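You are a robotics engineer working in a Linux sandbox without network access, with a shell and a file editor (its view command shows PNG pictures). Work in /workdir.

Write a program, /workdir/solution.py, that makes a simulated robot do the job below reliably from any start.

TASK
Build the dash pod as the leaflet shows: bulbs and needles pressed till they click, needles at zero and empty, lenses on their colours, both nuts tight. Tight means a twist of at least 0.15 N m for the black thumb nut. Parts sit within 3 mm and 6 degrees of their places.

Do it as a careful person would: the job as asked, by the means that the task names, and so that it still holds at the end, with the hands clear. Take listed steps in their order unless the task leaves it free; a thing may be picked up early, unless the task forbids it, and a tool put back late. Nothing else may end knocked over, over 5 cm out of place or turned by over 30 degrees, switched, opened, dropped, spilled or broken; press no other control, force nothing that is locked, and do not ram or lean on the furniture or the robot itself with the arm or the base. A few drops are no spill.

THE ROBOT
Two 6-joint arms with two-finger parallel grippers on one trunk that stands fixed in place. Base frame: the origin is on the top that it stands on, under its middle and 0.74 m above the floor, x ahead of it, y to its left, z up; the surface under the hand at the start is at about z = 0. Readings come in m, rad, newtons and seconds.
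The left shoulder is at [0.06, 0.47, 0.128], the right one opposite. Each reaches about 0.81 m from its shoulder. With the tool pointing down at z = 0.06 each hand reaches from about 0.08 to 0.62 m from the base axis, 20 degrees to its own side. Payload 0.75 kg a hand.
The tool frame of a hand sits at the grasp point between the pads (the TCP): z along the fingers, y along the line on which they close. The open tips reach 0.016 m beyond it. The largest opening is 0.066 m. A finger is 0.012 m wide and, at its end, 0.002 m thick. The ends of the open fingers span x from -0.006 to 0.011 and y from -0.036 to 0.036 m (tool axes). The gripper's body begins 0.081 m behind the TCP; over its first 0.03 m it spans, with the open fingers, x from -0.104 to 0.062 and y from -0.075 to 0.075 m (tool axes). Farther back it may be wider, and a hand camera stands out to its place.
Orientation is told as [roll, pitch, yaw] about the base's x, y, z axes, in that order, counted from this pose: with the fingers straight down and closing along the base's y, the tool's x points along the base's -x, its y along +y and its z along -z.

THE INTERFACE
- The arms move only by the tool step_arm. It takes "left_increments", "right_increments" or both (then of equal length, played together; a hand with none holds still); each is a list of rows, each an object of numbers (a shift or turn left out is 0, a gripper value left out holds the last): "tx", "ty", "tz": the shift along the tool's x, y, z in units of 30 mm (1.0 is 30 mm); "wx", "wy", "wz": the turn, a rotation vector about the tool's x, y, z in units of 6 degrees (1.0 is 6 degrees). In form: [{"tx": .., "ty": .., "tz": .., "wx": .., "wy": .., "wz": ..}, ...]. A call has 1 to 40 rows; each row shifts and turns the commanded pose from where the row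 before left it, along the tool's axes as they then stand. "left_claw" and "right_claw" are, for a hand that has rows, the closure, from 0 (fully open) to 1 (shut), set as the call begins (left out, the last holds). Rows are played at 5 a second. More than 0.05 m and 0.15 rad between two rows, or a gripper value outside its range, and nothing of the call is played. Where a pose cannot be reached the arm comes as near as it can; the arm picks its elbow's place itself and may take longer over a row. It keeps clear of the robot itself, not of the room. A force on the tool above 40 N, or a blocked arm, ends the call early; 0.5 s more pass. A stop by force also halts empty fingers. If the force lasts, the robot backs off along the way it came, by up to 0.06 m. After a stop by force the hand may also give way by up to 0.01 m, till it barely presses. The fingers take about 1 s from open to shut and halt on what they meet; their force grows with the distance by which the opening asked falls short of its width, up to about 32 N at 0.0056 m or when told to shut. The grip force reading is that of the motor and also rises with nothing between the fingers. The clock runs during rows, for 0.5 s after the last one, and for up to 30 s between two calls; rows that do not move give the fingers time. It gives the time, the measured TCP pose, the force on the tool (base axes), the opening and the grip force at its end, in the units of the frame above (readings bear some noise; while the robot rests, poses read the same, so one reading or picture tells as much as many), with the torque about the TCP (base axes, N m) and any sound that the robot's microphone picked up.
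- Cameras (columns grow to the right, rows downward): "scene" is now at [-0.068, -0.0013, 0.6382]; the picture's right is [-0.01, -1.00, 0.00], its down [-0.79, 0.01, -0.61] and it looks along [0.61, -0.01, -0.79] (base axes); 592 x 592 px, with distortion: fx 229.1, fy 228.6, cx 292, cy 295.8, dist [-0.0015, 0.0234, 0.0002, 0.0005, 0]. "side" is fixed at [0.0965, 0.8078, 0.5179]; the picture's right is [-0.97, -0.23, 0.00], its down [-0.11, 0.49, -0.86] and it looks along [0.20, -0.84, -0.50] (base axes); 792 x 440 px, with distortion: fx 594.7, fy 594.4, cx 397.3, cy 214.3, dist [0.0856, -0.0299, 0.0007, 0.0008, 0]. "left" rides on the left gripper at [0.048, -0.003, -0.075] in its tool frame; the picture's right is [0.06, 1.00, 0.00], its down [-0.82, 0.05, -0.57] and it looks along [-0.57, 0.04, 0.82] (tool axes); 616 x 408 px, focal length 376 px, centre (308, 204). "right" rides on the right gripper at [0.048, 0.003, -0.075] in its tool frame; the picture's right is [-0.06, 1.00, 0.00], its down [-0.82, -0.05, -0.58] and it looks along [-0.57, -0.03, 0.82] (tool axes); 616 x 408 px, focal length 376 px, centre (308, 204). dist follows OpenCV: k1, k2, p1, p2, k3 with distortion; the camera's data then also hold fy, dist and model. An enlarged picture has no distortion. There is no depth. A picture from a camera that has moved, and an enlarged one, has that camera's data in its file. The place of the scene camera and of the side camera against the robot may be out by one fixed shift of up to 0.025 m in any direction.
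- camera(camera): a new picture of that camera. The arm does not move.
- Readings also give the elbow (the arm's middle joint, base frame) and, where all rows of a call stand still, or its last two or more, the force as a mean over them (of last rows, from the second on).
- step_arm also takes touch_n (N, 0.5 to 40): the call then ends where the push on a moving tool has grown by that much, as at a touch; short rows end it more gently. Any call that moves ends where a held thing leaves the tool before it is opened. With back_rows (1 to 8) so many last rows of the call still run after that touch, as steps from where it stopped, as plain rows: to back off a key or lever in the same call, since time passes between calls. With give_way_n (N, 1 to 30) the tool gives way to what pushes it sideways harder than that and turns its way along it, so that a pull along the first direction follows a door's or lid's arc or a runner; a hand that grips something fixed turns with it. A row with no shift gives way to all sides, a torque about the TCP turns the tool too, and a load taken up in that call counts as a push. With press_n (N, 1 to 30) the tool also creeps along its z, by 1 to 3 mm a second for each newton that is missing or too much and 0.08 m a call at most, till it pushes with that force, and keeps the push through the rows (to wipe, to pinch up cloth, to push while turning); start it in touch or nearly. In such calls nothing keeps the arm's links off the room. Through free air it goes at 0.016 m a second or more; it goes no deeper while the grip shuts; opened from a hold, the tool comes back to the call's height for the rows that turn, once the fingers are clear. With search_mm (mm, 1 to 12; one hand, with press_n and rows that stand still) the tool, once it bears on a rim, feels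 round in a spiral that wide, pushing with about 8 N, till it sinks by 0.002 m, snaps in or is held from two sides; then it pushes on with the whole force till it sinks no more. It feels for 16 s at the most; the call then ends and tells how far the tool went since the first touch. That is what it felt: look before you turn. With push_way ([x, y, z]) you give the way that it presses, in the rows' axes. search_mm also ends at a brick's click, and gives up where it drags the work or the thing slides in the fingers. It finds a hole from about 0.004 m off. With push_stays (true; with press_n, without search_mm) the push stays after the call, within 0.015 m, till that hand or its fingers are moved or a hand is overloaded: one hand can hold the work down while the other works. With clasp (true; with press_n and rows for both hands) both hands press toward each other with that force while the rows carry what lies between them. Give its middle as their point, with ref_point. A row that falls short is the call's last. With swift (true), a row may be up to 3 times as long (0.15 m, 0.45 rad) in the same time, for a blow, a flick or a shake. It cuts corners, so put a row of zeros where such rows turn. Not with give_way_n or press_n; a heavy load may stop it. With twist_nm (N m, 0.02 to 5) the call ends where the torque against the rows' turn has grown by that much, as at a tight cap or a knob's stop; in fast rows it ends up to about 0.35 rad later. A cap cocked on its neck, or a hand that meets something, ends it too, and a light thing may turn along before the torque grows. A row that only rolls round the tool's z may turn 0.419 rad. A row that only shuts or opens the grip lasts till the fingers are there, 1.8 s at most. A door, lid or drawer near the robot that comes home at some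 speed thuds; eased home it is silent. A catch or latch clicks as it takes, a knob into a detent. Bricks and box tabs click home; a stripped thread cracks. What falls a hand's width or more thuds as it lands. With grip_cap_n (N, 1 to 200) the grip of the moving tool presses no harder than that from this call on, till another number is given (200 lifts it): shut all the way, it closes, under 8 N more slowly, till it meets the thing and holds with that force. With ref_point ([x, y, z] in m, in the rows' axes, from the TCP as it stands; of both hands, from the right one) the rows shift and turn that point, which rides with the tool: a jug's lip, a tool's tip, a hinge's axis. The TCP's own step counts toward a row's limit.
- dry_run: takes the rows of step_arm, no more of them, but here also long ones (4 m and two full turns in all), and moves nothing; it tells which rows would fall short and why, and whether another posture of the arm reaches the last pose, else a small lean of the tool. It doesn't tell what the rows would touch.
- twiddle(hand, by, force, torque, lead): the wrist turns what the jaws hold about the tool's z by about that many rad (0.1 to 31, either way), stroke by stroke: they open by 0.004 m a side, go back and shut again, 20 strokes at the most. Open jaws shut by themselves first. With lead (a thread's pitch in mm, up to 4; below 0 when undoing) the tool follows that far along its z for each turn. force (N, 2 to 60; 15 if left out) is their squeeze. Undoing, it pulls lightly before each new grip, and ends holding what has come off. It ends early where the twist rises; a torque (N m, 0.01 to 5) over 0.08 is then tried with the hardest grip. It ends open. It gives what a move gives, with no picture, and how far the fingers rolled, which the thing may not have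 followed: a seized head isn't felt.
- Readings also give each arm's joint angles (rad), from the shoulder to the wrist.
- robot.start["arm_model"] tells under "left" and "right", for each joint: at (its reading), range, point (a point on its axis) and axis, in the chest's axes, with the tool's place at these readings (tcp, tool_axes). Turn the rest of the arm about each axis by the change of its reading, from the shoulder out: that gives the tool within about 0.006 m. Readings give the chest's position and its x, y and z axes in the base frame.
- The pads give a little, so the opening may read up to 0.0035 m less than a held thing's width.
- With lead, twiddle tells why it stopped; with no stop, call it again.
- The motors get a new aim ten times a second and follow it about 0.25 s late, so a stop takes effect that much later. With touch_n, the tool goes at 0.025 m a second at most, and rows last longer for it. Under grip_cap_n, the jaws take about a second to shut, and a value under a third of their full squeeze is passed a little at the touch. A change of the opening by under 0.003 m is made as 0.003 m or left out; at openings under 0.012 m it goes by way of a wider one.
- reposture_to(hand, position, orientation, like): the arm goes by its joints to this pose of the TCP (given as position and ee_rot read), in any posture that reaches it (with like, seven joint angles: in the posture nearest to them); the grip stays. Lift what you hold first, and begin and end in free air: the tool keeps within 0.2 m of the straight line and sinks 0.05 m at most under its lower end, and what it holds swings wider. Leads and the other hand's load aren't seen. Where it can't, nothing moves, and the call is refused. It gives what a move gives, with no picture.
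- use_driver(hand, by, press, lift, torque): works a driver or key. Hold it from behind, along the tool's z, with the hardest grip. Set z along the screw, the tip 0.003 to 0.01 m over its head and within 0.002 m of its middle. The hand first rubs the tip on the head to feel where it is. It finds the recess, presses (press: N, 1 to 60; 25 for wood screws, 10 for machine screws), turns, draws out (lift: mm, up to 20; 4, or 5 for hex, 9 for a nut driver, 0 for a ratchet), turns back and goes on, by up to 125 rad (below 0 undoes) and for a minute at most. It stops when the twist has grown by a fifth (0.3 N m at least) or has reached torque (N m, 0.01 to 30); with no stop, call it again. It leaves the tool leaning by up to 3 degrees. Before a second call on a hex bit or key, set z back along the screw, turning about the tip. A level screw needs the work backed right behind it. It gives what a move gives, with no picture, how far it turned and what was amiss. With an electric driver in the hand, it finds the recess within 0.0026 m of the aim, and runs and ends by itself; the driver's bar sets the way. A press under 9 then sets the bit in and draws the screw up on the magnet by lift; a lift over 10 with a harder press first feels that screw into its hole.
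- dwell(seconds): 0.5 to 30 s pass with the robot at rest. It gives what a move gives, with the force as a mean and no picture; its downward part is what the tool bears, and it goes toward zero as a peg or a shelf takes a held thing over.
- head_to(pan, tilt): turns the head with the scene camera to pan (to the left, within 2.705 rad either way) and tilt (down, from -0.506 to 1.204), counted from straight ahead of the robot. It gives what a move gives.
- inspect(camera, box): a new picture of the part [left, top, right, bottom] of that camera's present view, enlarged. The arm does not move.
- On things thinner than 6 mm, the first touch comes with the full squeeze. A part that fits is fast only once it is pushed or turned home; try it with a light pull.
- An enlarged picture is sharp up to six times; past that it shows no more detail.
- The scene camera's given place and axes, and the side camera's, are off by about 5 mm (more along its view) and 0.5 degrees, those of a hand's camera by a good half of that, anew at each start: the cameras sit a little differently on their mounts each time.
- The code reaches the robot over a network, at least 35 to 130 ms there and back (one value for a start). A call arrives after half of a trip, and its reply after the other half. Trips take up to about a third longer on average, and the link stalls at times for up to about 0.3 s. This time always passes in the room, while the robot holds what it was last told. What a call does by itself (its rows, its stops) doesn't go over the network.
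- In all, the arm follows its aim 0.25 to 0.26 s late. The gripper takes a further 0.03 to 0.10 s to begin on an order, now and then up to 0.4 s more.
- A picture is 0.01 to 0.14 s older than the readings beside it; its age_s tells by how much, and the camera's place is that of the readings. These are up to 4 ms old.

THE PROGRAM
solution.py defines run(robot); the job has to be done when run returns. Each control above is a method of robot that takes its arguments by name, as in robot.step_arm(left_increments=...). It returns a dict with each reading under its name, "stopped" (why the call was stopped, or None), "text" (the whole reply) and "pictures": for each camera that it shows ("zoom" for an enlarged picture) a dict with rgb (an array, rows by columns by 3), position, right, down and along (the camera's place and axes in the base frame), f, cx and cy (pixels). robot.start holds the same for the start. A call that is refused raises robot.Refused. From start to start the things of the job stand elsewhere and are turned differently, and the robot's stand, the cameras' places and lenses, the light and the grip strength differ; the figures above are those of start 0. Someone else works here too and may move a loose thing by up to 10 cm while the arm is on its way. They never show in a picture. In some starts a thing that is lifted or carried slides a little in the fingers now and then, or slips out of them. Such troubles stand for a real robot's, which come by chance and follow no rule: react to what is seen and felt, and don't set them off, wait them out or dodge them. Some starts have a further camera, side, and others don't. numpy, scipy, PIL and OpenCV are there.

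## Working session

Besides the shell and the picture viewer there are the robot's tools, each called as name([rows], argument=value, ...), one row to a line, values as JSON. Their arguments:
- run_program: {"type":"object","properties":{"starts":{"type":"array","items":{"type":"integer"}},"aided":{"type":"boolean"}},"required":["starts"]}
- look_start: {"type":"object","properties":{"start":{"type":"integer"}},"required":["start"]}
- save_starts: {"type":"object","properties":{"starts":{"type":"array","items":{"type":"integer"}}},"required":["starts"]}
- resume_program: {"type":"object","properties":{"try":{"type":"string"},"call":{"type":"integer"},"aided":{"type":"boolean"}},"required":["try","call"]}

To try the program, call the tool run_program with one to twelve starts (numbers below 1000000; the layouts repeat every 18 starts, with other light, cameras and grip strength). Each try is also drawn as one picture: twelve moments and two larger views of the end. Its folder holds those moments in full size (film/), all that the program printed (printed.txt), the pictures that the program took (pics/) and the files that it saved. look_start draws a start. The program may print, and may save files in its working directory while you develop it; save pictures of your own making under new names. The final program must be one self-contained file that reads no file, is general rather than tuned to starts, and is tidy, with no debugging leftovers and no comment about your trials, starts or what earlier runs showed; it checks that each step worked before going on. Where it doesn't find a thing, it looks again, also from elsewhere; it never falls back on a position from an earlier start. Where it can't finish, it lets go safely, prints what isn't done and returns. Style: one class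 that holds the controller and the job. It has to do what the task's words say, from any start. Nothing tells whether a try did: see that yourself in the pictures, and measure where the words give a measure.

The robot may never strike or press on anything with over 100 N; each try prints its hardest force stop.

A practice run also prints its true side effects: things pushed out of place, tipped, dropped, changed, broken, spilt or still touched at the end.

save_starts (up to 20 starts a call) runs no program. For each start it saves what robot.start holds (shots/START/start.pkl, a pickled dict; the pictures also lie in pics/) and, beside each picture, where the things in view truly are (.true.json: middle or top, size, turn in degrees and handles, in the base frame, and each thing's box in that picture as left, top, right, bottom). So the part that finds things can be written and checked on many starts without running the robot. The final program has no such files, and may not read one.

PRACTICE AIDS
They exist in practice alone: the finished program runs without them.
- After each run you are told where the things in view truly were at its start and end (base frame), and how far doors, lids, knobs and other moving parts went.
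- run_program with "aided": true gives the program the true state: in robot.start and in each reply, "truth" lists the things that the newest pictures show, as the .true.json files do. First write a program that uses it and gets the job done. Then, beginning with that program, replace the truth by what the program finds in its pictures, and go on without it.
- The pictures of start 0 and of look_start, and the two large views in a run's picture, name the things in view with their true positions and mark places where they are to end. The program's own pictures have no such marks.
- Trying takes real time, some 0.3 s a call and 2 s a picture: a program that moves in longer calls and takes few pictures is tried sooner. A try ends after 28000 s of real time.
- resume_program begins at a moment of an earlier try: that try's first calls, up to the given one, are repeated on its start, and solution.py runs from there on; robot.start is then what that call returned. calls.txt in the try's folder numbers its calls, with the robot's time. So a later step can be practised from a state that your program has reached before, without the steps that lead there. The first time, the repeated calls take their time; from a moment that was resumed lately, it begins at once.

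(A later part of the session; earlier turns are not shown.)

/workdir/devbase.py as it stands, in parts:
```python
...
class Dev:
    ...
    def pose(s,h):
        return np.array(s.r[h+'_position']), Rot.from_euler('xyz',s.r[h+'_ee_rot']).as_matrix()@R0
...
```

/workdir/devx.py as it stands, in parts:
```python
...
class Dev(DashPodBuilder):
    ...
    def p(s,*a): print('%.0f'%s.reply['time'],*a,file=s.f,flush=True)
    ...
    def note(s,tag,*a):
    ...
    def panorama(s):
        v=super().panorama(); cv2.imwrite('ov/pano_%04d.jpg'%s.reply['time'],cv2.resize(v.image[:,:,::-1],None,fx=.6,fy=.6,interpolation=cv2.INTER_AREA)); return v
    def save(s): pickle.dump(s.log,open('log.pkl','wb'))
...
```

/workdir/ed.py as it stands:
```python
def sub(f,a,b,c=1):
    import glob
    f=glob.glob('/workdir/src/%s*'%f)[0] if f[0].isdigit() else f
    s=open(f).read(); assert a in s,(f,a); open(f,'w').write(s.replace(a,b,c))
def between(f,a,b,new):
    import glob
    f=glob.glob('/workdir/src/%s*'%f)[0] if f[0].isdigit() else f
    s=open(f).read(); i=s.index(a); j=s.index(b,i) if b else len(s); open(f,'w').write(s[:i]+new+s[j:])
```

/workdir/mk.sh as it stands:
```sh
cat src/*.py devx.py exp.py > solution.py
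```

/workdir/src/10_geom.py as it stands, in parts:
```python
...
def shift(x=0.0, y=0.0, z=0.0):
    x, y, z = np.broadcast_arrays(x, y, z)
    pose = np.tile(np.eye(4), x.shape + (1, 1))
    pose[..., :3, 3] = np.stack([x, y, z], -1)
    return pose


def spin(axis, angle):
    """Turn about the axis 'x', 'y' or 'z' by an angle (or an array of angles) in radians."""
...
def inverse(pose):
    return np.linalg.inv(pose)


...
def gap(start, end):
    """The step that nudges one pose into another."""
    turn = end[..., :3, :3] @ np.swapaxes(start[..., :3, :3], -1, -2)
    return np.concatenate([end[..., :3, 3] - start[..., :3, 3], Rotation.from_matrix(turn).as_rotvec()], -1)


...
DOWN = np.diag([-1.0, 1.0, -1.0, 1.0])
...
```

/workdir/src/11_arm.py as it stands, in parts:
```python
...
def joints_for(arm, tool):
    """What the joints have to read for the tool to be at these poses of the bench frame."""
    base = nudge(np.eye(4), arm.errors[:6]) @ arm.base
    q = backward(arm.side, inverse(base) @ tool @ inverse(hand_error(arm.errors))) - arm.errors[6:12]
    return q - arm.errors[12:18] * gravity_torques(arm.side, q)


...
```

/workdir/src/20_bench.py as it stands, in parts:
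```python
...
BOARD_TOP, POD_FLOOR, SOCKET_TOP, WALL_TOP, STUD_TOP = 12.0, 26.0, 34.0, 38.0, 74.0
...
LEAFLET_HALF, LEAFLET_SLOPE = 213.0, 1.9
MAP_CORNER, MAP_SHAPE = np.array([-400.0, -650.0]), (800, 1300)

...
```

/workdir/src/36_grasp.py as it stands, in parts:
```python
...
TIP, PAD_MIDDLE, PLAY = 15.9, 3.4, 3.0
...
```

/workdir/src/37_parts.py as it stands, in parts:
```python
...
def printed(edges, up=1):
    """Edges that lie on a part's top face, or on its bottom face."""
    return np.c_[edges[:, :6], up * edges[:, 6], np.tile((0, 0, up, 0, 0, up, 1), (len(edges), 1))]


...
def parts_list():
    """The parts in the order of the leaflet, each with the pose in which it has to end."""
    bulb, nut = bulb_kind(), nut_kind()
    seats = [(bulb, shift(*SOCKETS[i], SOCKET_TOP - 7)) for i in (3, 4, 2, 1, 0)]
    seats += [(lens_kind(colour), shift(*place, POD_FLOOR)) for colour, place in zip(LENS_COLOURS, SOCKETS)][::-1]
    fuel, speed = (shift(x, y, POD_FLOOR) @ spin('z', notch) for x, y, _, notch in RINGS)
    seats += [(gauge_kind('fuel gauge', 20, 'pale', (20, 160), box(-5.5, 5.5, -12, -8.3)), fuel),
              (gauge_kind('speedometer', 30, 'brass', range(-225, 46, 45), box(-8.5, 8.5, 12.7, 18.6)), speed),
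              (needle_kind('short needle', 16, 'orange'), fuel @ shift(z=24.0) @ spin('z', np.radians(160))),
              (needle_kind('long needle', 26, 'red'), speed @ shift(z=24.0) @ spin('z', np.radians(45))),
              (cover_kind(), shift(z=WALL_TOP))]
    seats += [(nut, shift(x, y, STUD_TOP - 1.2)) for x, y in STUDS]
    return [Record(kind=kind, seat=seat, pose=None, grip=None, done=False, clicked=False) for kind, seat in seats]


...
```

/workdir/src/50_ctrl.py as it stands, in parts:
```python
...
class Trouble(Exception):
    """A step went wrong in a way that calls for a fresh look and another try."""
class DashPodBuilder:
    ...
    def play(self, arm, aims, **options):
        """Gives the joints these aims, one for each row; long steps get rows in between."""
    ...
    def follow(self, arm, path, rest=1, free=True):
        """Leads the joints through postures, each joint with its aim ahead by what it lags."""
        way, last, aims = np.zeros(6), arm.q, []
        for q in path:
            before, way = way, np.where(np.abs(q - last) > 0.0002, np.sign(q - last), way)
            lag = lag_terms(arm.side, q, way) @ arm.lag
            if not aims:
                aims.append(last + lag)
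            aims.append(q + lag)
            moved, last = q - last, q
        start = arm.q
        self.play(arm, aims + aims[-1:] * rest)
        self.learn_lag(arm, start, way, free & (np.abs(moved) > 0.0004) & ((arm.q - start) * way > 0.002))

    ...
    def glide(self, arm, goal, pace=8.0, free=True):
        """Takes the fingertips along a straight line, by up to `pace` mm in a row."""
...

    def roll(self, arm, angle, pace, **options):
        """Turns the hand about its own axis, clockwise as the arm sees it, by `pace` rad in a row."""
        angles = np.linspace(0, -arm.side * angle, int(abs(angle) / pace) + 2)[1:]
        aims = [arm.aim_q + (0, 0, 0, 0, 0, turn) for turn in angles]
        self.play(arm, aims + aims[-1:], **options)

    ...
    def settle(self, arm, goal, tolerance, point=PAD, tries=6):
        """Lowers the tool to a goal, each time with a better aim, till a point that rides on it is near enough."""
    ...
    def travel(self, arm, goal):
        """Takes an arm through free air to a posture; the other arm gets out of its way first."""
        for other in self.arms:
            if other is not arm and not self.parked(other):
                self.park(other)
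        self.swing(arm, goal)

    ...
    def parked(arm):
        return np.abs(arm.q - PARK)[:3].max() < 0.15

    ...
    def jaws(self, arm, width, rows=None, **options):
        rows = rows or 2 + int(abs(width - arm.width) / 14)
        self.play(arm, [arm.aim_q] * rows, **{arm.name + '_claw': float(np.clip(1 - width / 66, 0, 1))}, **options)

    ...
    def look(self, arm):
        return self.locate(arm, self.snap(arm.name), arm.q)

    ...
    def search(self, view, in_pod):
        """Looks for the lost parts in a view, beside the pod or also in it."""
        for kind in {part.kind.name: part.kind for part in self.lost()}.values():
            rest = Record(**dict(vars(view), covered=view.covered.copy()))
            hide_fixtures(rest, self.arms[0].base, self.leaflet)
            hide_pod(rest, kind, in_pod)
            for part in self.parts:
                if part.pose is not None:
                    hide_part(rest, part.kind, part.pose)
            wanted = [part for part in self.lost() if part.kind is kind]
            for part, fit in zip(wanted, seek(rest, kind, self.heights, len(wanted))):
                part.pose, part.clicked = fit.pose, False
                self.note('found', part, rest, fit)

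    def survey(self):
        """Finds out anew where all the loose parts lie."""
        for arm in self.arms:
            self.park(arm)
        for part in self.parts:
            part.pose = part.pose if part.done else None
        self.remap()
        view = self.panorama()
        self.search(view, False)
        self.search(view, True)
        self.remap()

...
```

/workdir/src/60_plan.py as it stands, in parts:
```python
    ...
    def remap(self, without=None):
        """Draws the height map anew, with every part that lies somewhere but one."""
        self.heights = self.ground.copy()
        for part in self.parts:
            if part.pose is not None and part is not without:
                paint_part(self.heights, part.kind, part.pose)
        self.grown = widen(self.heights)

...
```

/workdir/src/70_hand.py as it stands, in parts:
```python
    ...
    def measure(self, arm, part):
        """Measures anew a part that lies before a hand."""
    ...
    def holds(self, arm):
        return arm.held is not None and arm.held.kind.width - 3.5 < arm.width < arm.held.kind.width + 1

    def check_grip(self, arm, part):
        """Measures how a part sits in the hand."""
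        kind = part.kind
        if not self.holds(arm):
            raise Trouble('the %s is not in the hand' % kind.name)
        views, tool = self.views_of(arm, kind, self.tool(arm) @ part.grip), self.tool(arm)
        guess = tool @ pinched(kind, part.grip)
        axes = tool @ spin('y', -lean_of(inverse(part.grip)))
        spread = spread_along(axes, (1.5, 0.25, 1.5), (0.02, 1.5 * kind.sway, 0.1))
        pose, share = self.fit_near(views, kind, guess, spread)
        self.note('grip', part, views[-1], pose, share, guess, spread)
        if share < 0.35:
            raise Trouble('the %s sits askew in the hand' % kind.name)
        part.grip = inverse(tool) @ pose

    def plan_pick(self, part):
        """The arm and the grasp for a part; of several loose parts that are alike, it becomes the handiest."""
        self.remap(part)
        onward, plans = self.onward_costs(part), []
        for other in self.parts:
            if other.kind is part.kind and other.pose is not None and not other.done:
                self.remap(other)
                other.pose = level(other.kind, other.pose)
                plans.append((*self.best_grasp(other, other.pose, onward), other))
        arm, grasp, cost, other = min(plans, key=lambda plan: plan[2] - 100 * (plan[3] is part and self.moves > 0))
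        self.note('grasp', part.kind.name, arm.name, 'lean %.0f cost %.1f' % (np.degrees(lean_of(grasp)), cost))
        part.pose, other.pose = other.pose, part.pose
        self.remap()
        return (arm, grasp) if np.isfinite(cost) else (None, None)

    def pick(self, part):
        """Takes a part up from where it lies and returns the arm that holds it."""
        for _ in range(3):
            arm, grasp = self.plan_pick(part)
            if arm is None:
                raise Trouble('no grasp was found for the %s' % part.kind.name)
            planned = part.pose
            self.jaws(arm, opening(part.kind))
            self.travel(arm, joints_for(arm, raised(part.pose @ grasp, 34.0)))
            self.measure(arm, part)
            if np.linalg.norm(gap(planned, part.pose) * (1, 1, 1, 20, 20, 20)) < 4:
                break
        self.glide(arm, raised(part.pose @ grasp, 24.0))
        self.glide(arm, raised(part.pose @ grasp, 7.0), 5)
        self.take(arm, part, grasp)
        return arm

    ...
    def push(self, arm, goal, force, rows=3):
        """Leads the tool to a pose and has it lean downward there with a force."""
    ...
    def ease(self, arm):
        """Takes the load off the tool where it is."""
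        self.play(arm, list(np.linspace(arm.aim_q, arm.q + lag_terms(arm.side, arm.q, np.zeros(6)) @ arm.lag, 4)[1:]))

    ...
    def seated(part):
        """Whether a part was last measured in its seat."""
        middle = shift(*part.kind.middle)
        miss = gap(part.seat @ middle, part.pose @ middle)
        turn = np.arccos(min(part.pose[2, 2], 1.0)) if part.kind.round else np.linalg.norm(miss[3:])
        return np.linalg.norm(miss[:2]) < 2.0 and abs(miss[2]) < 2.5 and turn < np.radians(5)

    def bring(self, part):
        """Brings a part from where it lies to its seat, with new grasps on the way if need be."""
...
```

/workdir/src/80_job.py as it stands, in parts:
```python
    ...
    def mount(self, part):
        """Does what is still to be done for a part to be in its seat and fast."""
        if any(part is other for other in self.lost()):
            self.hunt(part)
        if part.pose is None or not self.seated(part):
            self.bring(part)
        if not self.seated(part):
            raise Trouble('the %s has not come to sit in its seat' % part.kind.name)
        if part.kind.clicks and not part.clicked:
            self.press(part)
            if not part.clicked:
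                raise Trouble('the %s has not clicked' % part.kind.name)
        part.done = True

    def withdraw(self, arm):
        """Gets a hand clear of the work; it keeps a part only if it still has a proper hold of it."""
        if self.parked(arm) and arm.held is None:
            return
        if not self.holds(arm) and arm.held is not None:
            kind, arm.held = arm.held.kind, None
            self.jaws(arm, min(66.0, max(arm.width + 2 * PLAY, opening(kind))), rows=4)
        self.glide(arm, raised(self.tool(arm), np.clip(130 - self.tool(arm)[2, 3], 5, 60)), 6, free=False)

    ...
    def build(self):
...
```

run_program(starts=[20,24], aided=true)

```text
start 20: the program ran to its end; ended at 344 s after 245 calls; force stops 0; side effects: none; picture: runs/026_start20/film.png
truly, at the start (base frame, m): green lamp lens middle [0.361, 0.221, 0.027], turned 21.0 degrees; blue lamp lens middle [0.295, 0.082, 0.027], turned -2.0 degrees; red lamp lens middle [0.29, 0.251, 0.027], turned -5.0 degrees; orange lamp lens middle [0.33, 0.178, 0.027], turned -50.0 degrees; speedometer middle [0.426, 0.112, 0.027], turned 89.0 degrees; fuel gauge middle [0.446, 0.194, 0.027], turned -134.0 degrees; dash pod cover middle [0.411, -0.298, 0.034], turned -90.0 degrees; dash bulb middle [0.246, 0.277, 0.018], turned 8.0 degrees; dash bulb middle [0.229, 0.205, 0.018], turned 13.0 degrees; dash bulb middle [0.213, 0.13, 0.018], turned 27.0 degrees; dash bulb middle [0.145, 0.2, 0.006], turned -34.0 degrees; dash bulb middle [0.236, 0.043, 0.018], turned 123.0 degrees; long needle middle [0.211, -0.144, 0.017], turned -142.0 degrees; short needle middle [0.26, -0.225, 0.017], turned -48.0 degrees; black thumb nut middle [0.228, -0.321, 0.019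], turned 35.0 degrees; black thumb nut middle [0.321, -0.301, 0.019], turned -50.0 degrees
truly, at the end (base frame, m): green lamp lens middle [0.361, 0.221, 0.027], turned 21.0 degrees; blue lamp lens middle [0.295, 0.082, 0.027], turned -2.0 degrees; red lamp lens middle [0.29, 0.251, 0.027], turned -5.0 degrees; orange lamp lens middle [0.33, 0.178, 0.027], turned -50.0 degrees; speedometer middle [0.426, 0.112, 0.027], turned 89.0 degrees; fuel gauge middle [0.446, 0.194, 0.027], turned -134.0 degrees; dash pod cover middle [0.361, -0.06, 0.06], turned -91.0 degrees; dash bulb middle [0.246, 0.277, 0.018], turned 8.0 degrees; dash bulb middle [0.229, 0.205, 0.018], turned 13.0 degrees; dash bulb middle [0.213, 0.13, 0.018], turned 27.0 degrees; dash bulb middle [0.145, 0.2, 0.006], turned -34.0 degrees; dash bulb middle [0.236, 0.043, 0.018], turned 123.0 degrees; long needle middle [0.211, -0.144, 0.017], turned -142.0 degrees; short needle middle [0.26, -0.225, 0.017], turned -48.0 degrees; black thumb nut middle [0.228, -0.321, 0.019], turned 35.0 degrees; black thumb nut middle [0.375, -0.156, 0.072], turned 171.0 degrees
[ WARN:0@26.753] global loadsave.cpp:1063 imwrite_ Unsupported depth image for selected encoder is fallbacked to CV_8U.

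start 24: the program ran to its end; ended at 339 s after 237 calls; force stops 0; side effects: none; picture: runs/026_start24/film.png
truly, at the start (base frame, m): green lamp lens middle [0.383, 0.31, 0.027], turned 115.0 degrees; blue lamp lens middle [0.315, 0.2, 0.027], turned -90.0 degrees; red lamp lens middle [0.374, 0.363, 0.027], turned 79.0 degrees; orange lamp lens middle [0.315, 0.252, 0.027], turned -90.0 degrees; speedometer middle [0.42, 0.23, 0.027], turned -36.0 degrees; fuel gauge middle [0.437, 0.316, 0.027], turned 104.0 degrees; dash pod cover middle [0.411, -0.198, 0.034], turned -90.0 degrees; dash bulb middle [0.263, 0.376, 0.018], turned 1.0 degrees; dash bulb middle [0.25, 0.305, 0.025], turned -90.0 degrees; dash bulb middle [0.22, 0.285, 0.018], turned -87.0 degrees; dash bulb middle [0.25, 0.225, 0.025], turned -90.0 degrees; dash bulb middle [0.273, 0.153, 0.018], turned 10.0 degrees; long needle middle [0.255, -0.098, 0.017], turned -177.0 degrees; short needle middle [0.255, -0.181, 0.017], turned -90.0 degrees; black thumb nut middle [0.265, -0.233, 0.019], turned -69.0 degrees; black thumb nut middle [0.31, -0.227, 0.019], turned 77.0 degrees
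truly, at the end (base frame, m): green lamp lens middle [0.383, 0.31, 0.027], turned 115.0 degrees; blue lamp lens middle [0.315, 0.2, 0.027], turned -90.0 degrees; red lamp lens middle [0.374, 0.363, 0.027], turned 79.0 degrees; orange lamp lens middle [0.315, 0.252, 0.027], turned -90.0 degrees; speedometer middle [0.42, 0.23, 0.027], turned -36.0 degrees; fuel gauge middle [0.437, 0.316, 0.027], turned 104.0 degrees; dash pod cover middle [0.36, 0.039, 0.06], turned -90.0 degrees; dash bulb middle [0.264, 0.38, 0.018], turned 81.0 degrees; dash bulb middle [0.25, 0.305, 0.025], turned -90.0 degrees; dash bulb middle [0.223, 0.282, 0.018], turned -47.0 degrees; dash bulb middle [0.25, 0.225, 0.025], turned -90.0 degrees; dash bulb middle [0.277, 0.152, 0.018], turned -19.0 degrees; long needle middle [0.255, -0.098, 0.017], turned -177.0 degrees; short needle middle [0.255, -0.181, 0.017], turned -90.0 degrees; black thumb nut middle [0.375, -0.056, 0.072], turned 177.0 degrees; black thumb nut middle [0.31, -0.227, 0.019], turned 77.0 degrees
[ WARN:0@22.956] global loadsave.cpp:1063 imwrite_ Unsupported depth image for selected encoder is fallbacked to CV_8U.
```

```bash
cd /workdir && grep -v "look \|found" runs/026_start20/log.txt | cut -c1-170 | awk '{ if ($2=="TRUTH" && prev ~ /step|more/) next; print; prev=$0 }' | tail -n 100; grep -A1 "more" runs/026_start24/log.txt | cut -c1-150
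```

```text
130 grip #19 cover share 0.57 moved [-0.03 -0.05  0.22  0.04 -0.27 -0.23] at [  46.21 -240.02   38.62]
134 grip #20 cover share 0.52 moved [ 0.    0.63 -0.96 -0.13 -0.42 -0.32] at [ 1.17 -1.4  95.61]
137 grip #21 cover share 0.55 moved [ 0.07  0.2  -0.31 -0.06 -0.41 -0.31] at [ 1.06 -0.47 83.69]
140 settle [0.19 0.3  1.59] [0. 0. 0.] [1.3 1.7 3. ]
142 peck [  0.16   0.37 -30.07   0.55  -0.39  -0.27] [0. 0. 0.] [-3.9 -3.8  0.9]
147 pushed 3 [ 0.57  0.21  0.02 -0.07  0.01 -0.05] w 5.3 F [-2.9 -3.7  6. ]
152 refit #22 cover share 0.50 moved [ 0.03  0.12 -1.07  0.03  0.   -0.16] at [ 0.35 -0.45 38.48]
152 DONE cover [ 0.37 -0.35  0.47 -0.33  0.04 -0.17] real 153 cpu 19
152 TRUTH dash pod cover [12. -1. 60.] 0 -90.0 clicked False
154 DUMP 154.3
154 grasp nut right lean 0 cost 2.6
161 refit #23 nut share 0.55 moved [ 0.17  0.26 -0.01 -0.08 -0.04  0.27] at [ -28.96 -240.77   12.41]
165 refit #24 nut share 0.53 moved [ 0.07 -0.12  0.03  0.35 -0.12 -0.28] at [ -28.88 -240.85   12.44]
167 settle [-1.13 -0.33 -0.27] [0. 0. 0.] [ 1.2 -0.4  3.2]
169 settle [ 0.35 -0.17  0.05] [-0.68 -0.2  -0.16] [0.9 1.3 3.2]
171 closed [ 0.01  0.44 -0.54  0.12 -0.05  0.16] w 22.3 F [0.78 0.61 7.32]
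172 grip #25 nut share 0.56 moved [-0.02 -0.04 -0.39  1.14  1.56 -0.07] at [ -30.26 -240.4    42.64]
182 grip #26 nut share 0.54 moved [ 0.17  0.13  0.23 -0.17  0.34  0.  ] at [ 26.35 -95.8   97.22]
184 grip #27 nut share 0.56 moved [ 0.13  0.09  0.13 -0.27  0.67 -0.01] at [ 25.36 -97.25  81.87]
186 settle [-1.1  -0.16 -1.26] [0. 0. 0.] [0.6 1.1 3.4]
188 settle [-0.84 -0.37 -0.36] [-0.66 -0.1  -0.76] [1.4 0.8 4.7]
190 settle [-0.27 -0.87 -1.46] [-1.16 -0.32 -0.98] [1.6 0.4 2.7]
192 settle [ 0.17  0.   -0.31] [-1.32 -0.84 -1.85] [1.4 0.8 7.9]
194 pushed 3 [-0.17 -0.01  0.31  0.13 -0.07  0.01] w 22.3 F [-2.7 -2.1  4.6]
194 TRUTH black thumb nut [ 25. -96.  79.] 0 -172.0 clicked False
194 grip [[-1.   -0.   -0.01  0.21]
 [-0.    1.    0.   -0.04]
 [ 0.01  0.   -1.   16.89]]
200 first [ 25.49 -95.6   71.52] lag5 3 w 22.3 [-0.8 -0.1  2.3] [-0.01  0.18 -0.03]
200 TRUTH black thumb nut [ 25. -96.  78.] 0 -132.0 clicked False
201 pull [ 25.36 -95.59  71.6 ] lag5 1 w 22.3 [ -2.3  -2.  -14.2] [ 0.2  -0.2  -0.04]
202 ease [ 25.49 -95.5   71.62] lag5 -0 w 22.3 [ 0.8  0.9 -4.8] [-0.13  0.05  0.04]
208 back [ 25.64 -95.66  72.79] lag5 -1 w 33.2 [0.8 0.3 0.7] [-0.19  0.09  0.03]
209 settle [-1.5  -0.43  2.77] [0. 0. 0.] [4.2 3.6 1.6]
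211 settle [ 0.24 -1.46 -2.65] [-0.9  -0.26  1.5 ] [1.2 0.5 3.4]
213 settle [-0.27 -0.4  -1.82] [-0.76 -1.14  0.  ] [0.7 1.5 3.3]
216 closed [ 26.03 -96.03  71.51] lag5 -0 w 22.7 [-4.2 -4.5 -4.8] [ 0.24 -0.06 -0.04]
221 rolled [ 25.75 -95.56  70.62] lag5 3 w 22.7 [-3.7 -2.7 -8.2] [-0.02  0.12  0.02]
221 TRUTH black thumb nut [ 25. -96.  77.] 0 -93.0 clicked False
226 back [ 26.36 -95.19  72.3 ] lag5 2 w 32.8 [2.6 2.5 1. ] [-0.17  0.06  0.02]
228 settle [-1.78  0.7  -1.59] [0. 0. 0.] [1.6 1.3 3. ]
230 settle [ 0.73 -2.08 -0.93] [-1.07  0.42 -0.95] [0.4 1.3 3. ]
232 settle [-0.21 -0.82  0.44] [-0.63 -0.83 -1.51] [-0.2  0.4  3.6]
235 closed [ 26.02 -96.    70.5 ] lag5 -1 w 22.9 [-3.  -3.4 -6.1] [0.13 0.01 0.01]
240 rolled [ 25.67 -95.6   69.36] lag5 5 w 22.9 [ -4.8  -3.3 -10.7] [ 0.18 -0.02  0.01]
240 TRUTH black thumb nut [ 25. -96.  76.] 0 -52.0 clicked False
245 back [ 26.21 -95.49  71.16] lag5 -3 w 32.8 [-1.3  0.7 -0.3] [-0.1   0.06  0.  ]
247 settle [-0.89 -0.52 -0.7 ] [0. 0. 0.] [1.3 1.5 3. ]
248 settle [-1.07 -0.35 -0.29] [-0.53 -0.31 -0.42] [0.4 1.  3.8]
251 settle [ 1.88 -0.13 -0.53] [-1.17 -0.53 -0.6 ] [1.4 1.5 3.8]
254 closed [ 25.87 -96.04  69.3 ] lag5 -0 w 22.3 [-3.4 -3.2 -7.9] [ 0.28 -0.13 -0.04]
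258 rolled [ 25.7  -95.62  68.32] lag5 9 w 22.3 [ 1.6  1.1 -3.8] [-0.02 -0.04  0.02]
258 TRUTH black thumb nut [ 25. -96.  75.] 0 -12.0 clicked False
263 back [ 26.8  -95.76  69.32] lag5 -2 w 33.4 [3.9 3.7 0.1] [-0.1   0.2  -0.01]
265 settle [ 0.41 -0.5   1.08] [0. 0. 0.] [-3.5 -2.   2.5]
267 settle [-1.33 -0.82 -2.89] [ 0.25 -0.3   0.65] [-0.4  0.6  2. ]
269 settle [ 1.06 -0.17 -1.32] [-0.55 -0.79 -0.85] [1.3 0.5 3. ]
272 closed [ 25.98 -95.98  68.2 ] lag5 0 w 22.7 [-1.3 -2.5 -1.9] [ 0.2  -0.1  -0.02]
276 rolled [ 25.54 -95.74  67.37] lag5 13 w 22.7 [ 2.4  3.4 -5.3] [-0.18  0.16  0.04]
276 TRUTH black thumb nut [ 25. -96.  74.] 0 28.0 clicked False
282 back [ 25.89 -96.37  68.21] lag5 2 w 32.8 [-3.3 -3.9 -1.8] [ 0.02 -0.09  0.01]
283 settle [ 0.05 -0.61 -0.06] [0. 0. 0.] [-1.5 -2.3  1.5]
286 closed [ 26.   -95.94  67.08] lag5 0 w 22.7 [-0.4 -0.6 -2. ] [0.   0.17 0.  ]
288   step [ 26.63 -96.6   67.08] lag5 13 w 22.5 [-0.7 -2.4 -6.2] [0.22 0.02 0.  ]
289   step [ 26.75 -96.94  66.78] lag5 7 w 22.5 [-1.7 -2.4 -6.9] [ 0.33 -0.06 -0.02]
290   step [ 26.79 -97.2   66.7 ] lag5 9 w 22.5 [-3.1 -4.2 -5.1] [-0.03  0.03  0.04]
292   step [ 26.7  -97.44  67.07] lag5 12 w 22.5 [-1.9 -3.1 -1.8] [ 0.01 -0.13  0.05]
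293   step [ 26.22 -97.46  66.95] lag5 14 w 22.5 [-4.5 -5.2 -5.6] [0.01 0.02 0.07]
295   step [ 25.43 -97.14  66.7 ] lag5 10 w 22.5 [-1.9 -2.   0.8] [0.04 0.15 0.05]
296   step [ 25.03 -96.58  66.57] lag5 14 w 22.5 [-1.4 -2.3  0. ] [-0.12  0.3   0.02]
298   step [ 24.84 -96.18  66.68] lag5 8 w 22.5 [-4.4 -2.6 -2.6] [0.01 0.26 0.05]
299   step [ 24.91 -95.43  66.52] lag5 12 w 22.5 [-1.4 -1.  -6.1] [-0.11  0.34  0.03]
300   step [ 24.96 -94.95  66.41] lag5 7 w 22.5 [-0.3  0.8 -4.8] [-0.1   0.32  0.01]
302   step [ 25.33 -94.57  66.32] lag5 11 w 22.5 [-2.2 -2.4 -7.3] [-0.03  0.2   0.06]
303   step [ 25.54 -94.48  66.24] lag5 15 w 22.5 [-3.3 -0.2 -7.1] [ 0.07 -0.05  0.08]
305   step [ 25.36 -94.75  66.15] lag5 10 w 22.5 [-1.   0.3 -9.9] [ 0.14 -0.17  0.  ]
306   step [ 25.79 -95.28  66.24] lag5 9 w 22.5 [ 0.7  2.3 -3.6] [-0.13  0.21  0.03]
312 back [ 26.28 -96.33  67.54] lag5 -2 w 33.4 [-1.6 -1.4 -0.8] [-0.09  0.15 -0.02]
313 settle [-1.3  -1.47 -1.72] [0. 0. 0.] [1.2 0.6 3.4]
315 settle [-0.26  0.86 -0.62] [-0.78 -0.88 -1.03] [0.7 0.4 2. ]
318 closed [ 26.01 -96.02  66.1 ] lag5 -1 w 22.3 [-3.4 -3.9 -7.2] [ 0.31 -0.13 -0.02]
319   step [ 25.95 -96.51  66.  ] lag5 9 w 22.3 [ 0.4  0.4 -8.1] [-0.06  0.1   0.05]
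321   step [ 25.78 -96.81  66.01] lag5 10 w 22.3 [-1.2 -2.2 -4.7] [-0.2   0.27  0.08]
322   step [ 25.56 -97.14  66.01] lag5 12 w 22.3 [-0.9 -2.2 -6.8] [ 0.06 -0.11  0.06]
324   step [ 25.13 -97.33  65.91] lag5 10 w 22.3 [ 2.   1.8 -5. ] [-0.03  0.36  0.02]
325   step [ 24.76 -97.28  65.91] lag5 16 w 22.3 [-3.1 -2.3 -8.2] [ 0.05 -0.26  0.05]
326   step [ 24.31 -97.12  65.89] lag5 7 w 22.3 [-4.2 -5.1 -7.5] [0.26 0.02 0.  ]
328   step [ 23.98 -96.88  65.88] lag5 11 w 22.3 [-5.4 -4.9 -8.4] [ 0.13 -0.26  0.07]
329   step [ 23.82 -96.47  65.79] lag5 10 w 22.3 [ 0.7  1.3 -4.6] [0.   0.23 0.02]
331   step [ 23.84 -95.97  65.66] lag5 15 w 22.3 [-4.9 -4.3 -7.2] [-0.1  -0.17  0.06]
332   step [ 24.02 -95.57  65.65] lag5 10 w 22.3 [-0.5 -0.2 -6.7] [-0.04  0.21  0.01]
334   step [ 24.31 -95.27  65.59] lag5 26 w 22.3 [ 0.   0.4 -4.2] [0.02 0.16 0.22]
334   more [ 24.41 -95.28  65.58] lag5 40 w 22.3 [-0.9 -1.6 -4.1] [-0.19  0.18  0.36]
336   more [ 24.18 -94.92  65.67] lag5 49 w 22.3 [-3.8 -3.5 -7.9] [-0.1  -0.07  0.41]
336   more [ 23.91 -94.31  65.7 ] lag5 51 w 22.5 [-0.6 -1.2 -8.5] [-0.18  0.15  0.41]
338   more [ 23.69 -93.14  65.56] lag5 45 w 22.7 [-1.   0.1 -7.4] [-0.18  0.07  0.32]
338   more [ 24.03 -91.66  65.68] lag5 31 w 22.1 [ 0.7  2.2 -4.7] [-0.12  0.21  0.19]
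340   more [ 24.37 -90.7   65.72] lag5 44 w 21.8 [  0.6   0.7 -10. ] [0.   0.18 0.3 ]
341 eased [ 24.29 -90.7   65.72] lag5 -3 w 21.8 [ 0.8  0.9 -3.9] [-0.17  0.38 -0.01]
344 TRUTH black thumb nut [ 25. -96.  72.] 0 171.0 clicked False
329   more [ 23.78 -95.1   65.51] lag5 26 w 22.3 [ 2.2  3.2 -3.2] [-0.18  0.01  0.25]
329 TRUTH black thumb nut [ 25. -96.  72.] 0 -178.0 clicked False
330   more [ 23.61 -94.83  65.65] lag5 33 w 22.3 [-4.9 -4.8 -9.6] [ 0.26 -0.18  0.29]
330 TRUTH black thumb nut [ 25. -96.  72.] 0 179.0 clicked False
331   more [ 23.33 -94.52  65.71] lag5 39 w 22.3 [ 0.2 -0.8 -5.1] [-0.16  0.11  0.32]
331 TRUTH black thumb nut [ 25. -96.  72.] 0 177.0 clicked False
332   more [ 22.89 -92.87  65.58] lag5 11 w 22.3 [-1.1  1.6 -6.3] [-0.06  0.24  0.11]
332 TRUTH black thumb nut [ 25. -96.  72.] 0 177.0 clicked False
333   more [ 23.2  -91.79  65.74] lag5 18 w 21.6 [ 7.1 10.3 -3.8] [-0.14  0.3   0.16]
333 TRUTH black thumb nut [ 25. -96.  72.] 0 177.0 clicked False
334   more [ 23.27 -90.64  65.82] lag5 28 w 21.4 [ 3.8  6.9 -6. ] [-0.09  0.13  0.27]
334 TRUTH black thumb nut [ 25. -96.  72.] 0 177.0 clicked False
```

```bash
cd /workdir
cat > src/75_nut.py <<'E'
    # ------------------------------------------------------------ the nuts

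    @staticmethod
    def wound_back(arm, tools):
        """Which of these tool poses leaves the wrist free for a whole stroke."""
        return np.nan_to_num(np.abs(joints_for(arm, tools)[:, 5] - arm.side * STROKE / 2), nan=9.0).argmin()

    def start_nut(self, arm, part, seat):
        """Sets a nut on its stud and turns it till the thread holds it against a light pull."""
        tips = shift(z=THREAD) @ seat @ spin('z', FINE_TURNS)
        tip = tips[self.wound_back(arm, tips @ inverse(part.grip))]
        self.travel(arm, joints_for(arm, shift(z=24.0) @ tip @ inverse(part.grip)))
        self.check_grip(arm, part)
        for _ in range(3):
            self.glide(arm, shift(z=9.0) @ tip @ inverse(part.grip), 5)
            self.check_grip(arm, part)
            self.settle(arm, tip @ inverse(part.grip), (0.6, 0.6, 3), part.grip, 8)
            self.push(arm, tip @ inverse(part.grip), 3)
            self.note('pushed', arm, part, tip, 3)
            before = self.tool(arm)[2, 3]
            self.roll(arm, STROKE, 0.2)
            self.push(arm, self.tool(arm), -5)
            sunk = before - self.tool(arm)[2, 3]
            self.note('sunk', sunk, arm.force)
            self.ease(arm)
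            if sunk > 0:
                arm.held, part.pose, part.clicked = None, shift(z=THREAD - PITCH) @ part.seat, True
                return
            self.glide(arm, shift(z=9.0) @ self.tool(arm), 5)
            self.roll(arm, -STROKE, 0.3)
        raise Trouble('the nut does not take the thread')

    def regrip_nut(self, arm, part):
        """Opens the hand, winds the wrist back and takes hold of the nut on its stud again."""
        tools = part.pose @ shift(z=6.5) @ spin('z', FINE_TURNS) @ DOWN @ shift(-0.7, 0.0, -TIP)
        tool = tools[self.wound_back(arm, tools)]
        self.jaws(arm, 33, rows=4)
        if np.linalg.norm(gap(self.tool(arm), tool)[:3]) < 10:
            self.roll(arm, arm.side * (arm.q[5] - joints_for(arm, tool)[5]), 0.39)
        else:
            self.travel(arm, joints_for(arm, shift(z=25.0) @ tool))
            self.look(arm)
            self.glide(arm, shift(z=8.0) @ tool, 5)
        self.look(arm)
        self.settle(arm, tool, (1.0, 1.0, 1.5), tries=4)
        self.jaws(arm, 0, rows=5)
        if abs(arm.width - part.kind.width + 1.2) > 2.5:
            raise Trouble('the nut is not between the fingers')
        self.ease(arm)

    def feel_turn(self, arm, twists):
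        """One stroke in small steps; says whether it ended because the twist had grown to that of a tight nut."""
        grown = 0.0
        while arm.side * arm.aim_q[5] > -STROKE / 2:
            self.roll(arm, 0.06 if grown > 0.1 else 0.2, 0.25, rest=0)
            before, grown = grown, arm.torque[2] - np.median(twists)
            self.note('twist', '%.2f %.2f lag %.0f' % (arm.torque[2], grown, 1000 * (arm.aim_q - arm.q)[5]), self.tool(arm)[:3, 3])
            if grown > TIGHT + 0.1 or min(before, grown) > TIGHT + 0.03:
                return True
            twists += [arm.torque[2]] * int(grown < 0.1)
        return False

    def tighten(self, part):
        """Runs a nut down its thread, stroke by stroke, till it is tight."""
        arm, twists = self.arms[int(part.seat[1, 3] < 0)], []
        arm = min(self.arms, key=lambda other: (self.parked(other), other is not arm))
        self.remap()
        for _ in range(12):
            self.regrip_nut(arm, part)
            left = part.pose[2, 3] - part.seat[2, 3]
            if left > 2 * PITCH:
                self.roll(arm, STROKE, 0.3)
                twists.append(arm.torque[2])
                self.note('stroke', left, arm.torque[2], self.tool(arm)[:3, 3])
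            elif self.feel_turn(arm, twists or [arm.torque[2]]):
                part.pose = part.seat
                self.ease(arm)
                self.jaws(arm, 33, rows=4)
                self.glide(arm, shift(z=30.0) @ self.tool(arm))
                return self.measure(arm, part)
            part.pose = shift(z=max(left - PITCH * STROKE / (2 * np.pi), 0.0)) @ part.seat
            self.ease(arm)
        raise Trouble('the nut does not get tight')

E
python - <<'E'
from ed import *
sub('36',"LEANS = ","FINE_TURNS = np.radians(np.arange(0, 360, 3))\nLEANS = ")
sub('20',"MAP_CORNER, MAP_SHAPE =","EAR_TOP, THREAD, PITCH, TIGHT, STROKE = 65.3, 7.5, 1.25, 0.15, 5.6\nMAP_CORNER, MAP_SHAPE =")
sub('37',"shift(x, y, STUD_TOP - 1.2)","shift(x, y, EAR_TOP)")
sub('50',"def roll(self, arm, angle, pace, **options):","def roll(self, arm, angle, pace, rest=1):")
sub('50',"self.play(arm, aims + aims[-1:], **options)","self.play(arm, aims + aims[-1:] * rest)")
sub('50',"part.pose = part.pose if part.done else None","part.pose = part.pose if part.done or part.clicked else None")
sub('50',"part.pose, part.clicked = fit.pose, False","part.pose = fit.pose")
sub('70',"other.pose is not None and not other.done:","other.pose is not None and not (other.done or other.clicked):")
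between('80',"        if part.pose is None or not self.seated","        if not self.seated","""        if not part.clicked and (part.pose is None or not self.seated(part)):
            self.bring(part)
        if part.kind.name == 'nut':
            self.tighten(part)
""")
between('80',"        if not self.holds(arm) and","        self.glide(arm, raised","""        if not self.holds(arm):
            arm.held = None
            self.jaws(arm, min(66.0, arm.width + 2 * PLAY + 2), rows=4)
""")
sub('devx.py',"cv2.resize(v.image[:,:,::-1],","cv2.resize(v.image[:,:,::-1].astype(np.uint8),")
E
cat > exp.py <<'E'
def run(robot):
    d=Dev(robot)
    try: d.build()
    finally: d.p('END real %.0f cpu %.0f'%(time.time()-d.t0,time.process_time())); d.save()
E
cp exp.py exp_full.py; sh mk.sh; python -c "import solution"; cat > ev.sh <<'E'
for d in runs/$1_start*; do echo "== $d: $(grep -c DONE $d/log.txt) done, $(tail -1 $d/log.txt) | $(tail -1 $d/printed.txt)"; grep "TROUBLE" $d/log.txt | cut -c1-150 | head -${2:-8}; done
E
```

```text
(no output)
```

run_program(starts=[36,38,40,42])

```text
start 36: the program ran to its end; ended at 1124 s after 678 calls; force stops 0; side effects: none; picture: runs/027_start36/film.png
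truly, at the start (base frame, m): green lamp lens middle [0.337, 0.254, 0.027], turned -94.0 degrees; blue lamp lens middle [0.315, 0.15, 0.027], turned -90.0 degrees; red lamp lens middle [0.383, 0.328, 0.027], turned 93.0 degrees; orange lamp lens middle [0.315, 0.202, 0.027], turned -90.0 degrees; speedometer middle [0.41, 0.183, 0.027], turned -90.0 degrees; fuel gauge middle [0.457, 0.352, 0.023], turned -56.0 degrees; dash pod cover middle [0.411, -0.248, 0.034], turned -90.0 degrees; dash bulb middle [0.275, 0.292, 0.018], turned 176.0 degrees; dash bulb middle [0.196, 0.265, 0.012], turned 180.0 degrees; dash bulb middle [0.25, 0.215, 0.025], turned -90.0 degrees; dash bulb middle [0.223, 0.147, 0.018], turned 2.0 degrees; dash bulb middle [0.216, 0.093, 0.018], turned 51.0 degrees; long needle middle [0.236, -0.131, 0.017], turned 52.0 degrees; short needle middle [0.255, -0.231, 0.017], turned -90.0 degrees; black thumb nut middle [0.25, -0.285, 0.019], turned -90.0 degrees; black thumb nut middle [0.301, -0.282, 0.019], turned 84.0 degrees
truly, at the end (base frame, m): green lamp lens middle [0.337, 0.254, 0.027], turned -94.0 degrees; blue lamp lens middle [0.324, 0.006, 0.041], turned -24.0 degrees; red lamp lens middle [0.324, -0.028, 0.041], turned 119.0 degrees; orange lamp lens middle [0.324, -0.062, 0.041], turned -11.0 degrees; speedometer middle [0.41, 0.183, 0.027], turned -90.0 degrees; fuel gauge middle [0.457, 0.352, 0.023], turned -56.0 degrees; dash pod cover middle [0.381, -0.25, 0.034], turned -89.0 degrees; dash bulb middle [0.356, -0.027, 0.039], turned 155.0 degrees; dash bulb middle [0.323, 0.007, 0.039], turned 76.0 degrees; dash bulb middle [0.323, -0.061, 0.039], turned 93.0 degrees; dash bulb middle [0.323, 0.041, 0.039], turned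 -137.0 degrees; dash bulb middle [0.323, -0.027, 0.039], turned -179.0 degrees; long needle middle [0.236, -0.131, 0.017], turned 52.0 degrees; short needle middle [0.255, -0.231, 0.017], turned -90.0 degrees; black thumb nut middle [0.25, -0.285, 0.019], turned -90.0 degrees; black thumb nut middle [0.301, -0.282, 0.019], turned 84.0 degrees
Trouble: the bulb does not go into its seat
Trouble: the bulb does not go into its seat
Trouble: the blue lens has not come to sit in its seat
Trouble: the blue lens is not in the hand
Trouble: the blue lens is not where it was
Trouble: the blue lens is not where it was
Trouble: the blue lens is not where it was
Trouble: the blue lens is not where it was
Trouble: the blue lens is not where it was
Trouble: the blue lens is not where it was
Trouble: the blue lens is not where it was
Trouble: the blue lens is not where it was
Trouble: the blue lens is not where it was
Trouble: the blue lens is not where it was
Not done: blue lens, green lens, fuel gauge, speedometer, short needle, long needle, cover, nut, nut

start 38: the program ran to its end; ended at 490 s after 345 calls; force stops 0; side effects: none; picture: runs/027_start38/film.png
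truly, at the start (base frame, m): green lamp lens middle [0.361, 0.221, 0.027], turned 21.0 degrees; blue lamp lens middle [0.295, 0.082, 0.027], turned -2.0 degrees; red lamp lens middle [0.29, 0.251, 0.027], turned -5.0 degrees; orange lamp lens middle [0.33, 0.178, 0.027], turned -50.0 degrees; speedometer middle [0.426, 0.112, 0.027], turned 89.0 degrees; fuel gauge middle [0.446, 0.194, 0.027], turned -134.0 degrees; dash pod cover middle [0.411, -0.298, 0.034], turned -90.0 degrees; dash bulb middle [0.246, 0.277, 0.018], turned 8.0 degrees; dash bulb middle [0.229, 0.205, 0.018], turned 13.0 degrees; dash bulb middle [0.213, 0.13, 0.018], turned 27.0 degrees; dash bulb middle [0.145, 0.2, 0.006], turned -34.0 degrees; dash bulb middle [0.236, 0.043, 0.018], turned 123.0 degrees; long needle middle [0.211, -0.144, 0.017], turned -142.0 degrees; short needle middle [0.26, -0.225, 0.017], turned -48.0 degrees; black thumb nut middle [0.228, -0.321, 0.019], turned 35.0 degrees; black thumb nut middle [0.321, -0.301, 0.019], turned -50.0 degrees
truly, at the end (base frame, m): green lamp lens middle [0.361, 0.221, 0.027], turned 21.0 degrees; blue lamp lens middle [0.295, 0.082, 0.027], turned -2.0 degrees; red lamp lens middle [0.29, 0.251, 0.027], turned -5.0 degrees; orange lamp lens middle [0.33, 0.178, 0.027], turned -50.0 degrees; speedometer middle [0.426, 0.112, 0.027], turned 89.0 degrees; fuel gauge middle [0.446, 0.194, 0.027], turned -134.0 degrees; dash pod cover middle [0.411, -0.298, 0.034], turned -90.0 degrees; dash bulb middle [0.323, -0.043, 0.039], turned -134.0 degrees; dash bulb middle [0.229, 0.205, 0.018], turned 13.0 degrees; dash bulb middle [0.356, -0.077, 0.039], turned 164.0 degrees; dash bulb middle [0.323, -0.111, 0.039], turned 47.0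 degrees; dash bulb middle [0.323, -0.077, 0.039], turned 178.0 degrees; long needle middle [0.211, -0.144, 0.017], turned -142.0 degrees; short needle middle [0.26, -0.225, 0.017], turned -48.0 degrees; black thumb nut middle [0.228, -0.321, 0.019], turned 35.0 degrees; black thumb nut middle [0.321, -0.301, 0.019], turned -50.0 degrees
Trouble: no grasp was found for the bulb
Trouble: no grasp was found for the bulb
Trouble: no grasp was found for the bulb
Trouble: no grasp was found for the bulb
Trouble: no grasp was found for the bulb
Trouble: no grasp was found for the bulb
Trouble: no grasp was found for the bulb
Trouble: no grasp was found for the bulb
Trouble: no grasp was found for the bulb
Trouble: no grasp was found for the bulb
Trouble: no grasp was found for the bulb
Trouble: no grasp was found for the bulb
Not done: bulb, orange lens, red lens, blue lens, green lens, fuel gauge, speedometer, short needle, long needle, cover, nut, nut

start 40: the program ran to its end; ended at 908 s after 543 calls; force stops 0; side effects: none; picture: runs/027_start40/film.png
truly, at the start (base frame, m): green lamp lens middle [0.33, 0.313, 0.027], turned 5.0 degrees; blue lamp lens middle [0.315, 0.2, 0.027], turned -90.0 degrees; red lamp lens middle [0.368, 0.413, 0.01], turned 1.0 degrees; orange lamp lens middle [0.315, 0.252, 0.027], turned -90.0 degrees; speedometer middle [0.41, 0.233, 0.027], turned -90.0 degrees; fuel gauge middle [0.448, 0.31, 0.027], turned 88.0 degrees; dash pod cover middle [0.411, -0.198, 0.034], turned -90.0 degrees; dash bulb middle [0.249, 0.383, 0.018], turned 1.0 degrees; dash bulb middle [0.219, 0.318, 0.018], turned 15.0 degrees; dash bulb middle [0.278, 0.248, 0.018], turned -123.0 degrees; dash bulb middle [0.214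, 0.267, 0.018], turned 51.0 degrees; dash bulb middle [0.213, 0.181, 0.018], turned -2.0 degrees; long needle middle [0.249, -0.124, 0.017], turned -90.0 degrees; short needle middle [0.286, -0.166, 0.017], turned -89.0 degrees; black thumb nut middle [0.259, -0.282, 0.019], turned 44.0 degrees; black thumb nut middle [0.305, -0.299, 0.019], turned -36.0 degrees
truly, at the end (base frame, m): green lamp lens middle [0.33, 0.313, 0.027], turned 5.0 degrees; blue lamp lens middle [0.323, 0.057, 0.041], turned -35.0 degrees; red lamp lens middle [0.323, 0.023, 0.041], turned -151.0 degrees; orange lamp lens middle [0.323, -0.011, 0.041], turned -60.0 degrees; speedometer middle [0.41, 0.233, 0.027], turned -90.0 degrees; fuel gauge middle [0.448, 0.31, 0.027], turned 88.0 degrees; dash pod cover middle [0.411, -0.198, 0.034], turned -90.0 degrees; dash bulb middle [0.323, 0.057, 0.039], turned 15.0 degrees; dash bulb middle [0.323, 0.091, 0.039], turned -145.0 degrees; dash bulb middle [0.356, 0.023, 0.039], turned 43.0 degrees; dash bulb middle [0.323, -0.011, 0.039], turned 45.0 degrees; dash bulb middle [0.323, 0.023, 0.039], turned -180.0 degrees; long needle middle [0.249, -0.124, 0.017], turned -90.0 degrees; short needle middle [0.286, -0.166, 0.017], turned -89.0 degrees; black thumb nut middle [0.259, -0.282, 0.019], turned 44.0 degrees; black thumb nut middle [0.305, -0.299, 0.019], turned -36.0 degrees
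Trouble: the blue lens has not come to sit in its seat
Trouble: the blue lens is not where it was
Trouble: the blue lens is not where it was
Trouble: the blue lens is not where it was
Trouble: the blue lens is not where it was
Trouble: the blue lens is not where it was
Trouble: the blue lens is not where it was
Trouble: the blue lens is not where it was
Trouble: the blue lens is not where it was
Trouble: the blue lens is not where it was
Trouble: the blue lens is not where it was
Trouble: the blue lens is not where it was
Not done: blue lens, green lens, fuel gauge, speedometer, short needle, long needle, cover, nut, nut

start 42: the program ran to its end; ended at 792 s after 548 calls; force stops 0; side effects: none; picture: runs/027_start42/film.png
truly, at the start (base frame, m): green lamp lens middle [0.383, 0.31, 0.027], turned 115.0 degrees; blue lamp lens middle [0.315, 0.2, 0.027], turned -90.0 degrees; red lamp lens middle [0.374, 0.363, 0.027], turned 79.0 degrees; orange lamp lens middle [0.315, 0.252, 0.027], turned -90.0 degrees; speedometer middle [0.42, 0.23, 0.027], turned -36.0 degrees; fuel gauge middle [0.437, 0.316, 0.027], turned 104.0 degrees; dash pod cover middle [0.411, -0.198, 0.034], turned -90.0 degrees; dash bulb middle [0.263, 0.376, 0.018], turned 1.0 degrees; dash bulb middle [0.25, 0.305, 0.025], turned -90.0 degrees; dash bulb middle [0.22, 0.285, 0.018], turned -87.0 degrees; dash bulb middle [0.25, 0.225, 0.025], turned -90.0 degrees; dash bulb middle [0.273, 0.153, 0.018], turned 10.0 degrees; long needle middle [0.255, -0.098, 0.017], turned -177.0 degrees; short needle middle [0.255, -0.181, 0.017], turned -90.0 degrees; black thumb nut middle [0.265, -0.233, 0.019], turned -69.0 degrees; black thumb nut middle [0.31,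 -0.227, 0.019], turned 77.0 degrees
truly, at the end (base frame, m): green lamp lens middle [0.383, 0.31, 0.027], turned 115.0 degrees; blue lamp lens middle [0.315, 0.2, 0.027], turned -90.0 degrees; red lamp lens middle [0.374, 0.363, 0.027], turned 79.0 degrees; orange lamp lens middle [0.315, 0.252, 0.027], turned -90.0 degrees; speedometer middle [0.42, 0.23, 0.027], turned -36.0 degrees; fuel gauge middle [0.437, 0.316, 0.027], turned 104.0 degrees; dash pod cover middle [0.411, -0.198, 0.034], turned -90.0 degrees; dash bulb middle [0.323, 0.024, 0.039], turned 179.0 degrees; dash bulb middle [0.323, -0.011, 0.039], turned 43.0 degrees; dash bulb middle [0.356, 0.023, 0.039], turned 57.0 degrees; dash bulb middle [0.317, 0.004, 0.032], turned -20.0 degrees; dash bulb middle [0.323, 0.057, 0.039], turned 16.0 degrees; long needle middle [0.255, -0.098, 0.017], turned -177.0 degrees; short needle middle [0.255, -0.181, 0.017], turned -90.0 degrees; black thumb nut middle [0.265, -0.233, 0.019], turned -69.0 degrees; black thumb nut middle [0.31, -0.227, 0.019], turned 77.0 degrees
Trouble: the bulb has not clicked
Trouble: the bulb is not where it was
Trouble: no grasp was found for the bulb
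Trouble: no grasp was found for the bulb
Trouble: no grasp was found for the bulb
Trouble: the bulb is not where it was
Trouble: no grasp was found for the bulb
Trouble: no grasp was found for the bulb
Trouble: no grasp was found for the bulb
Trouble: no grasp was found for the bulb
Trouble: no grasp was found for the bulb
Trouble: the bulb is not where it was
Trouble: no grasp was found for the bulb
Not done: bulb, orange lens, red lens, blue lens, green lens, fuel gauge, speedometer, short needle, long needle, cover, nut, nut
```

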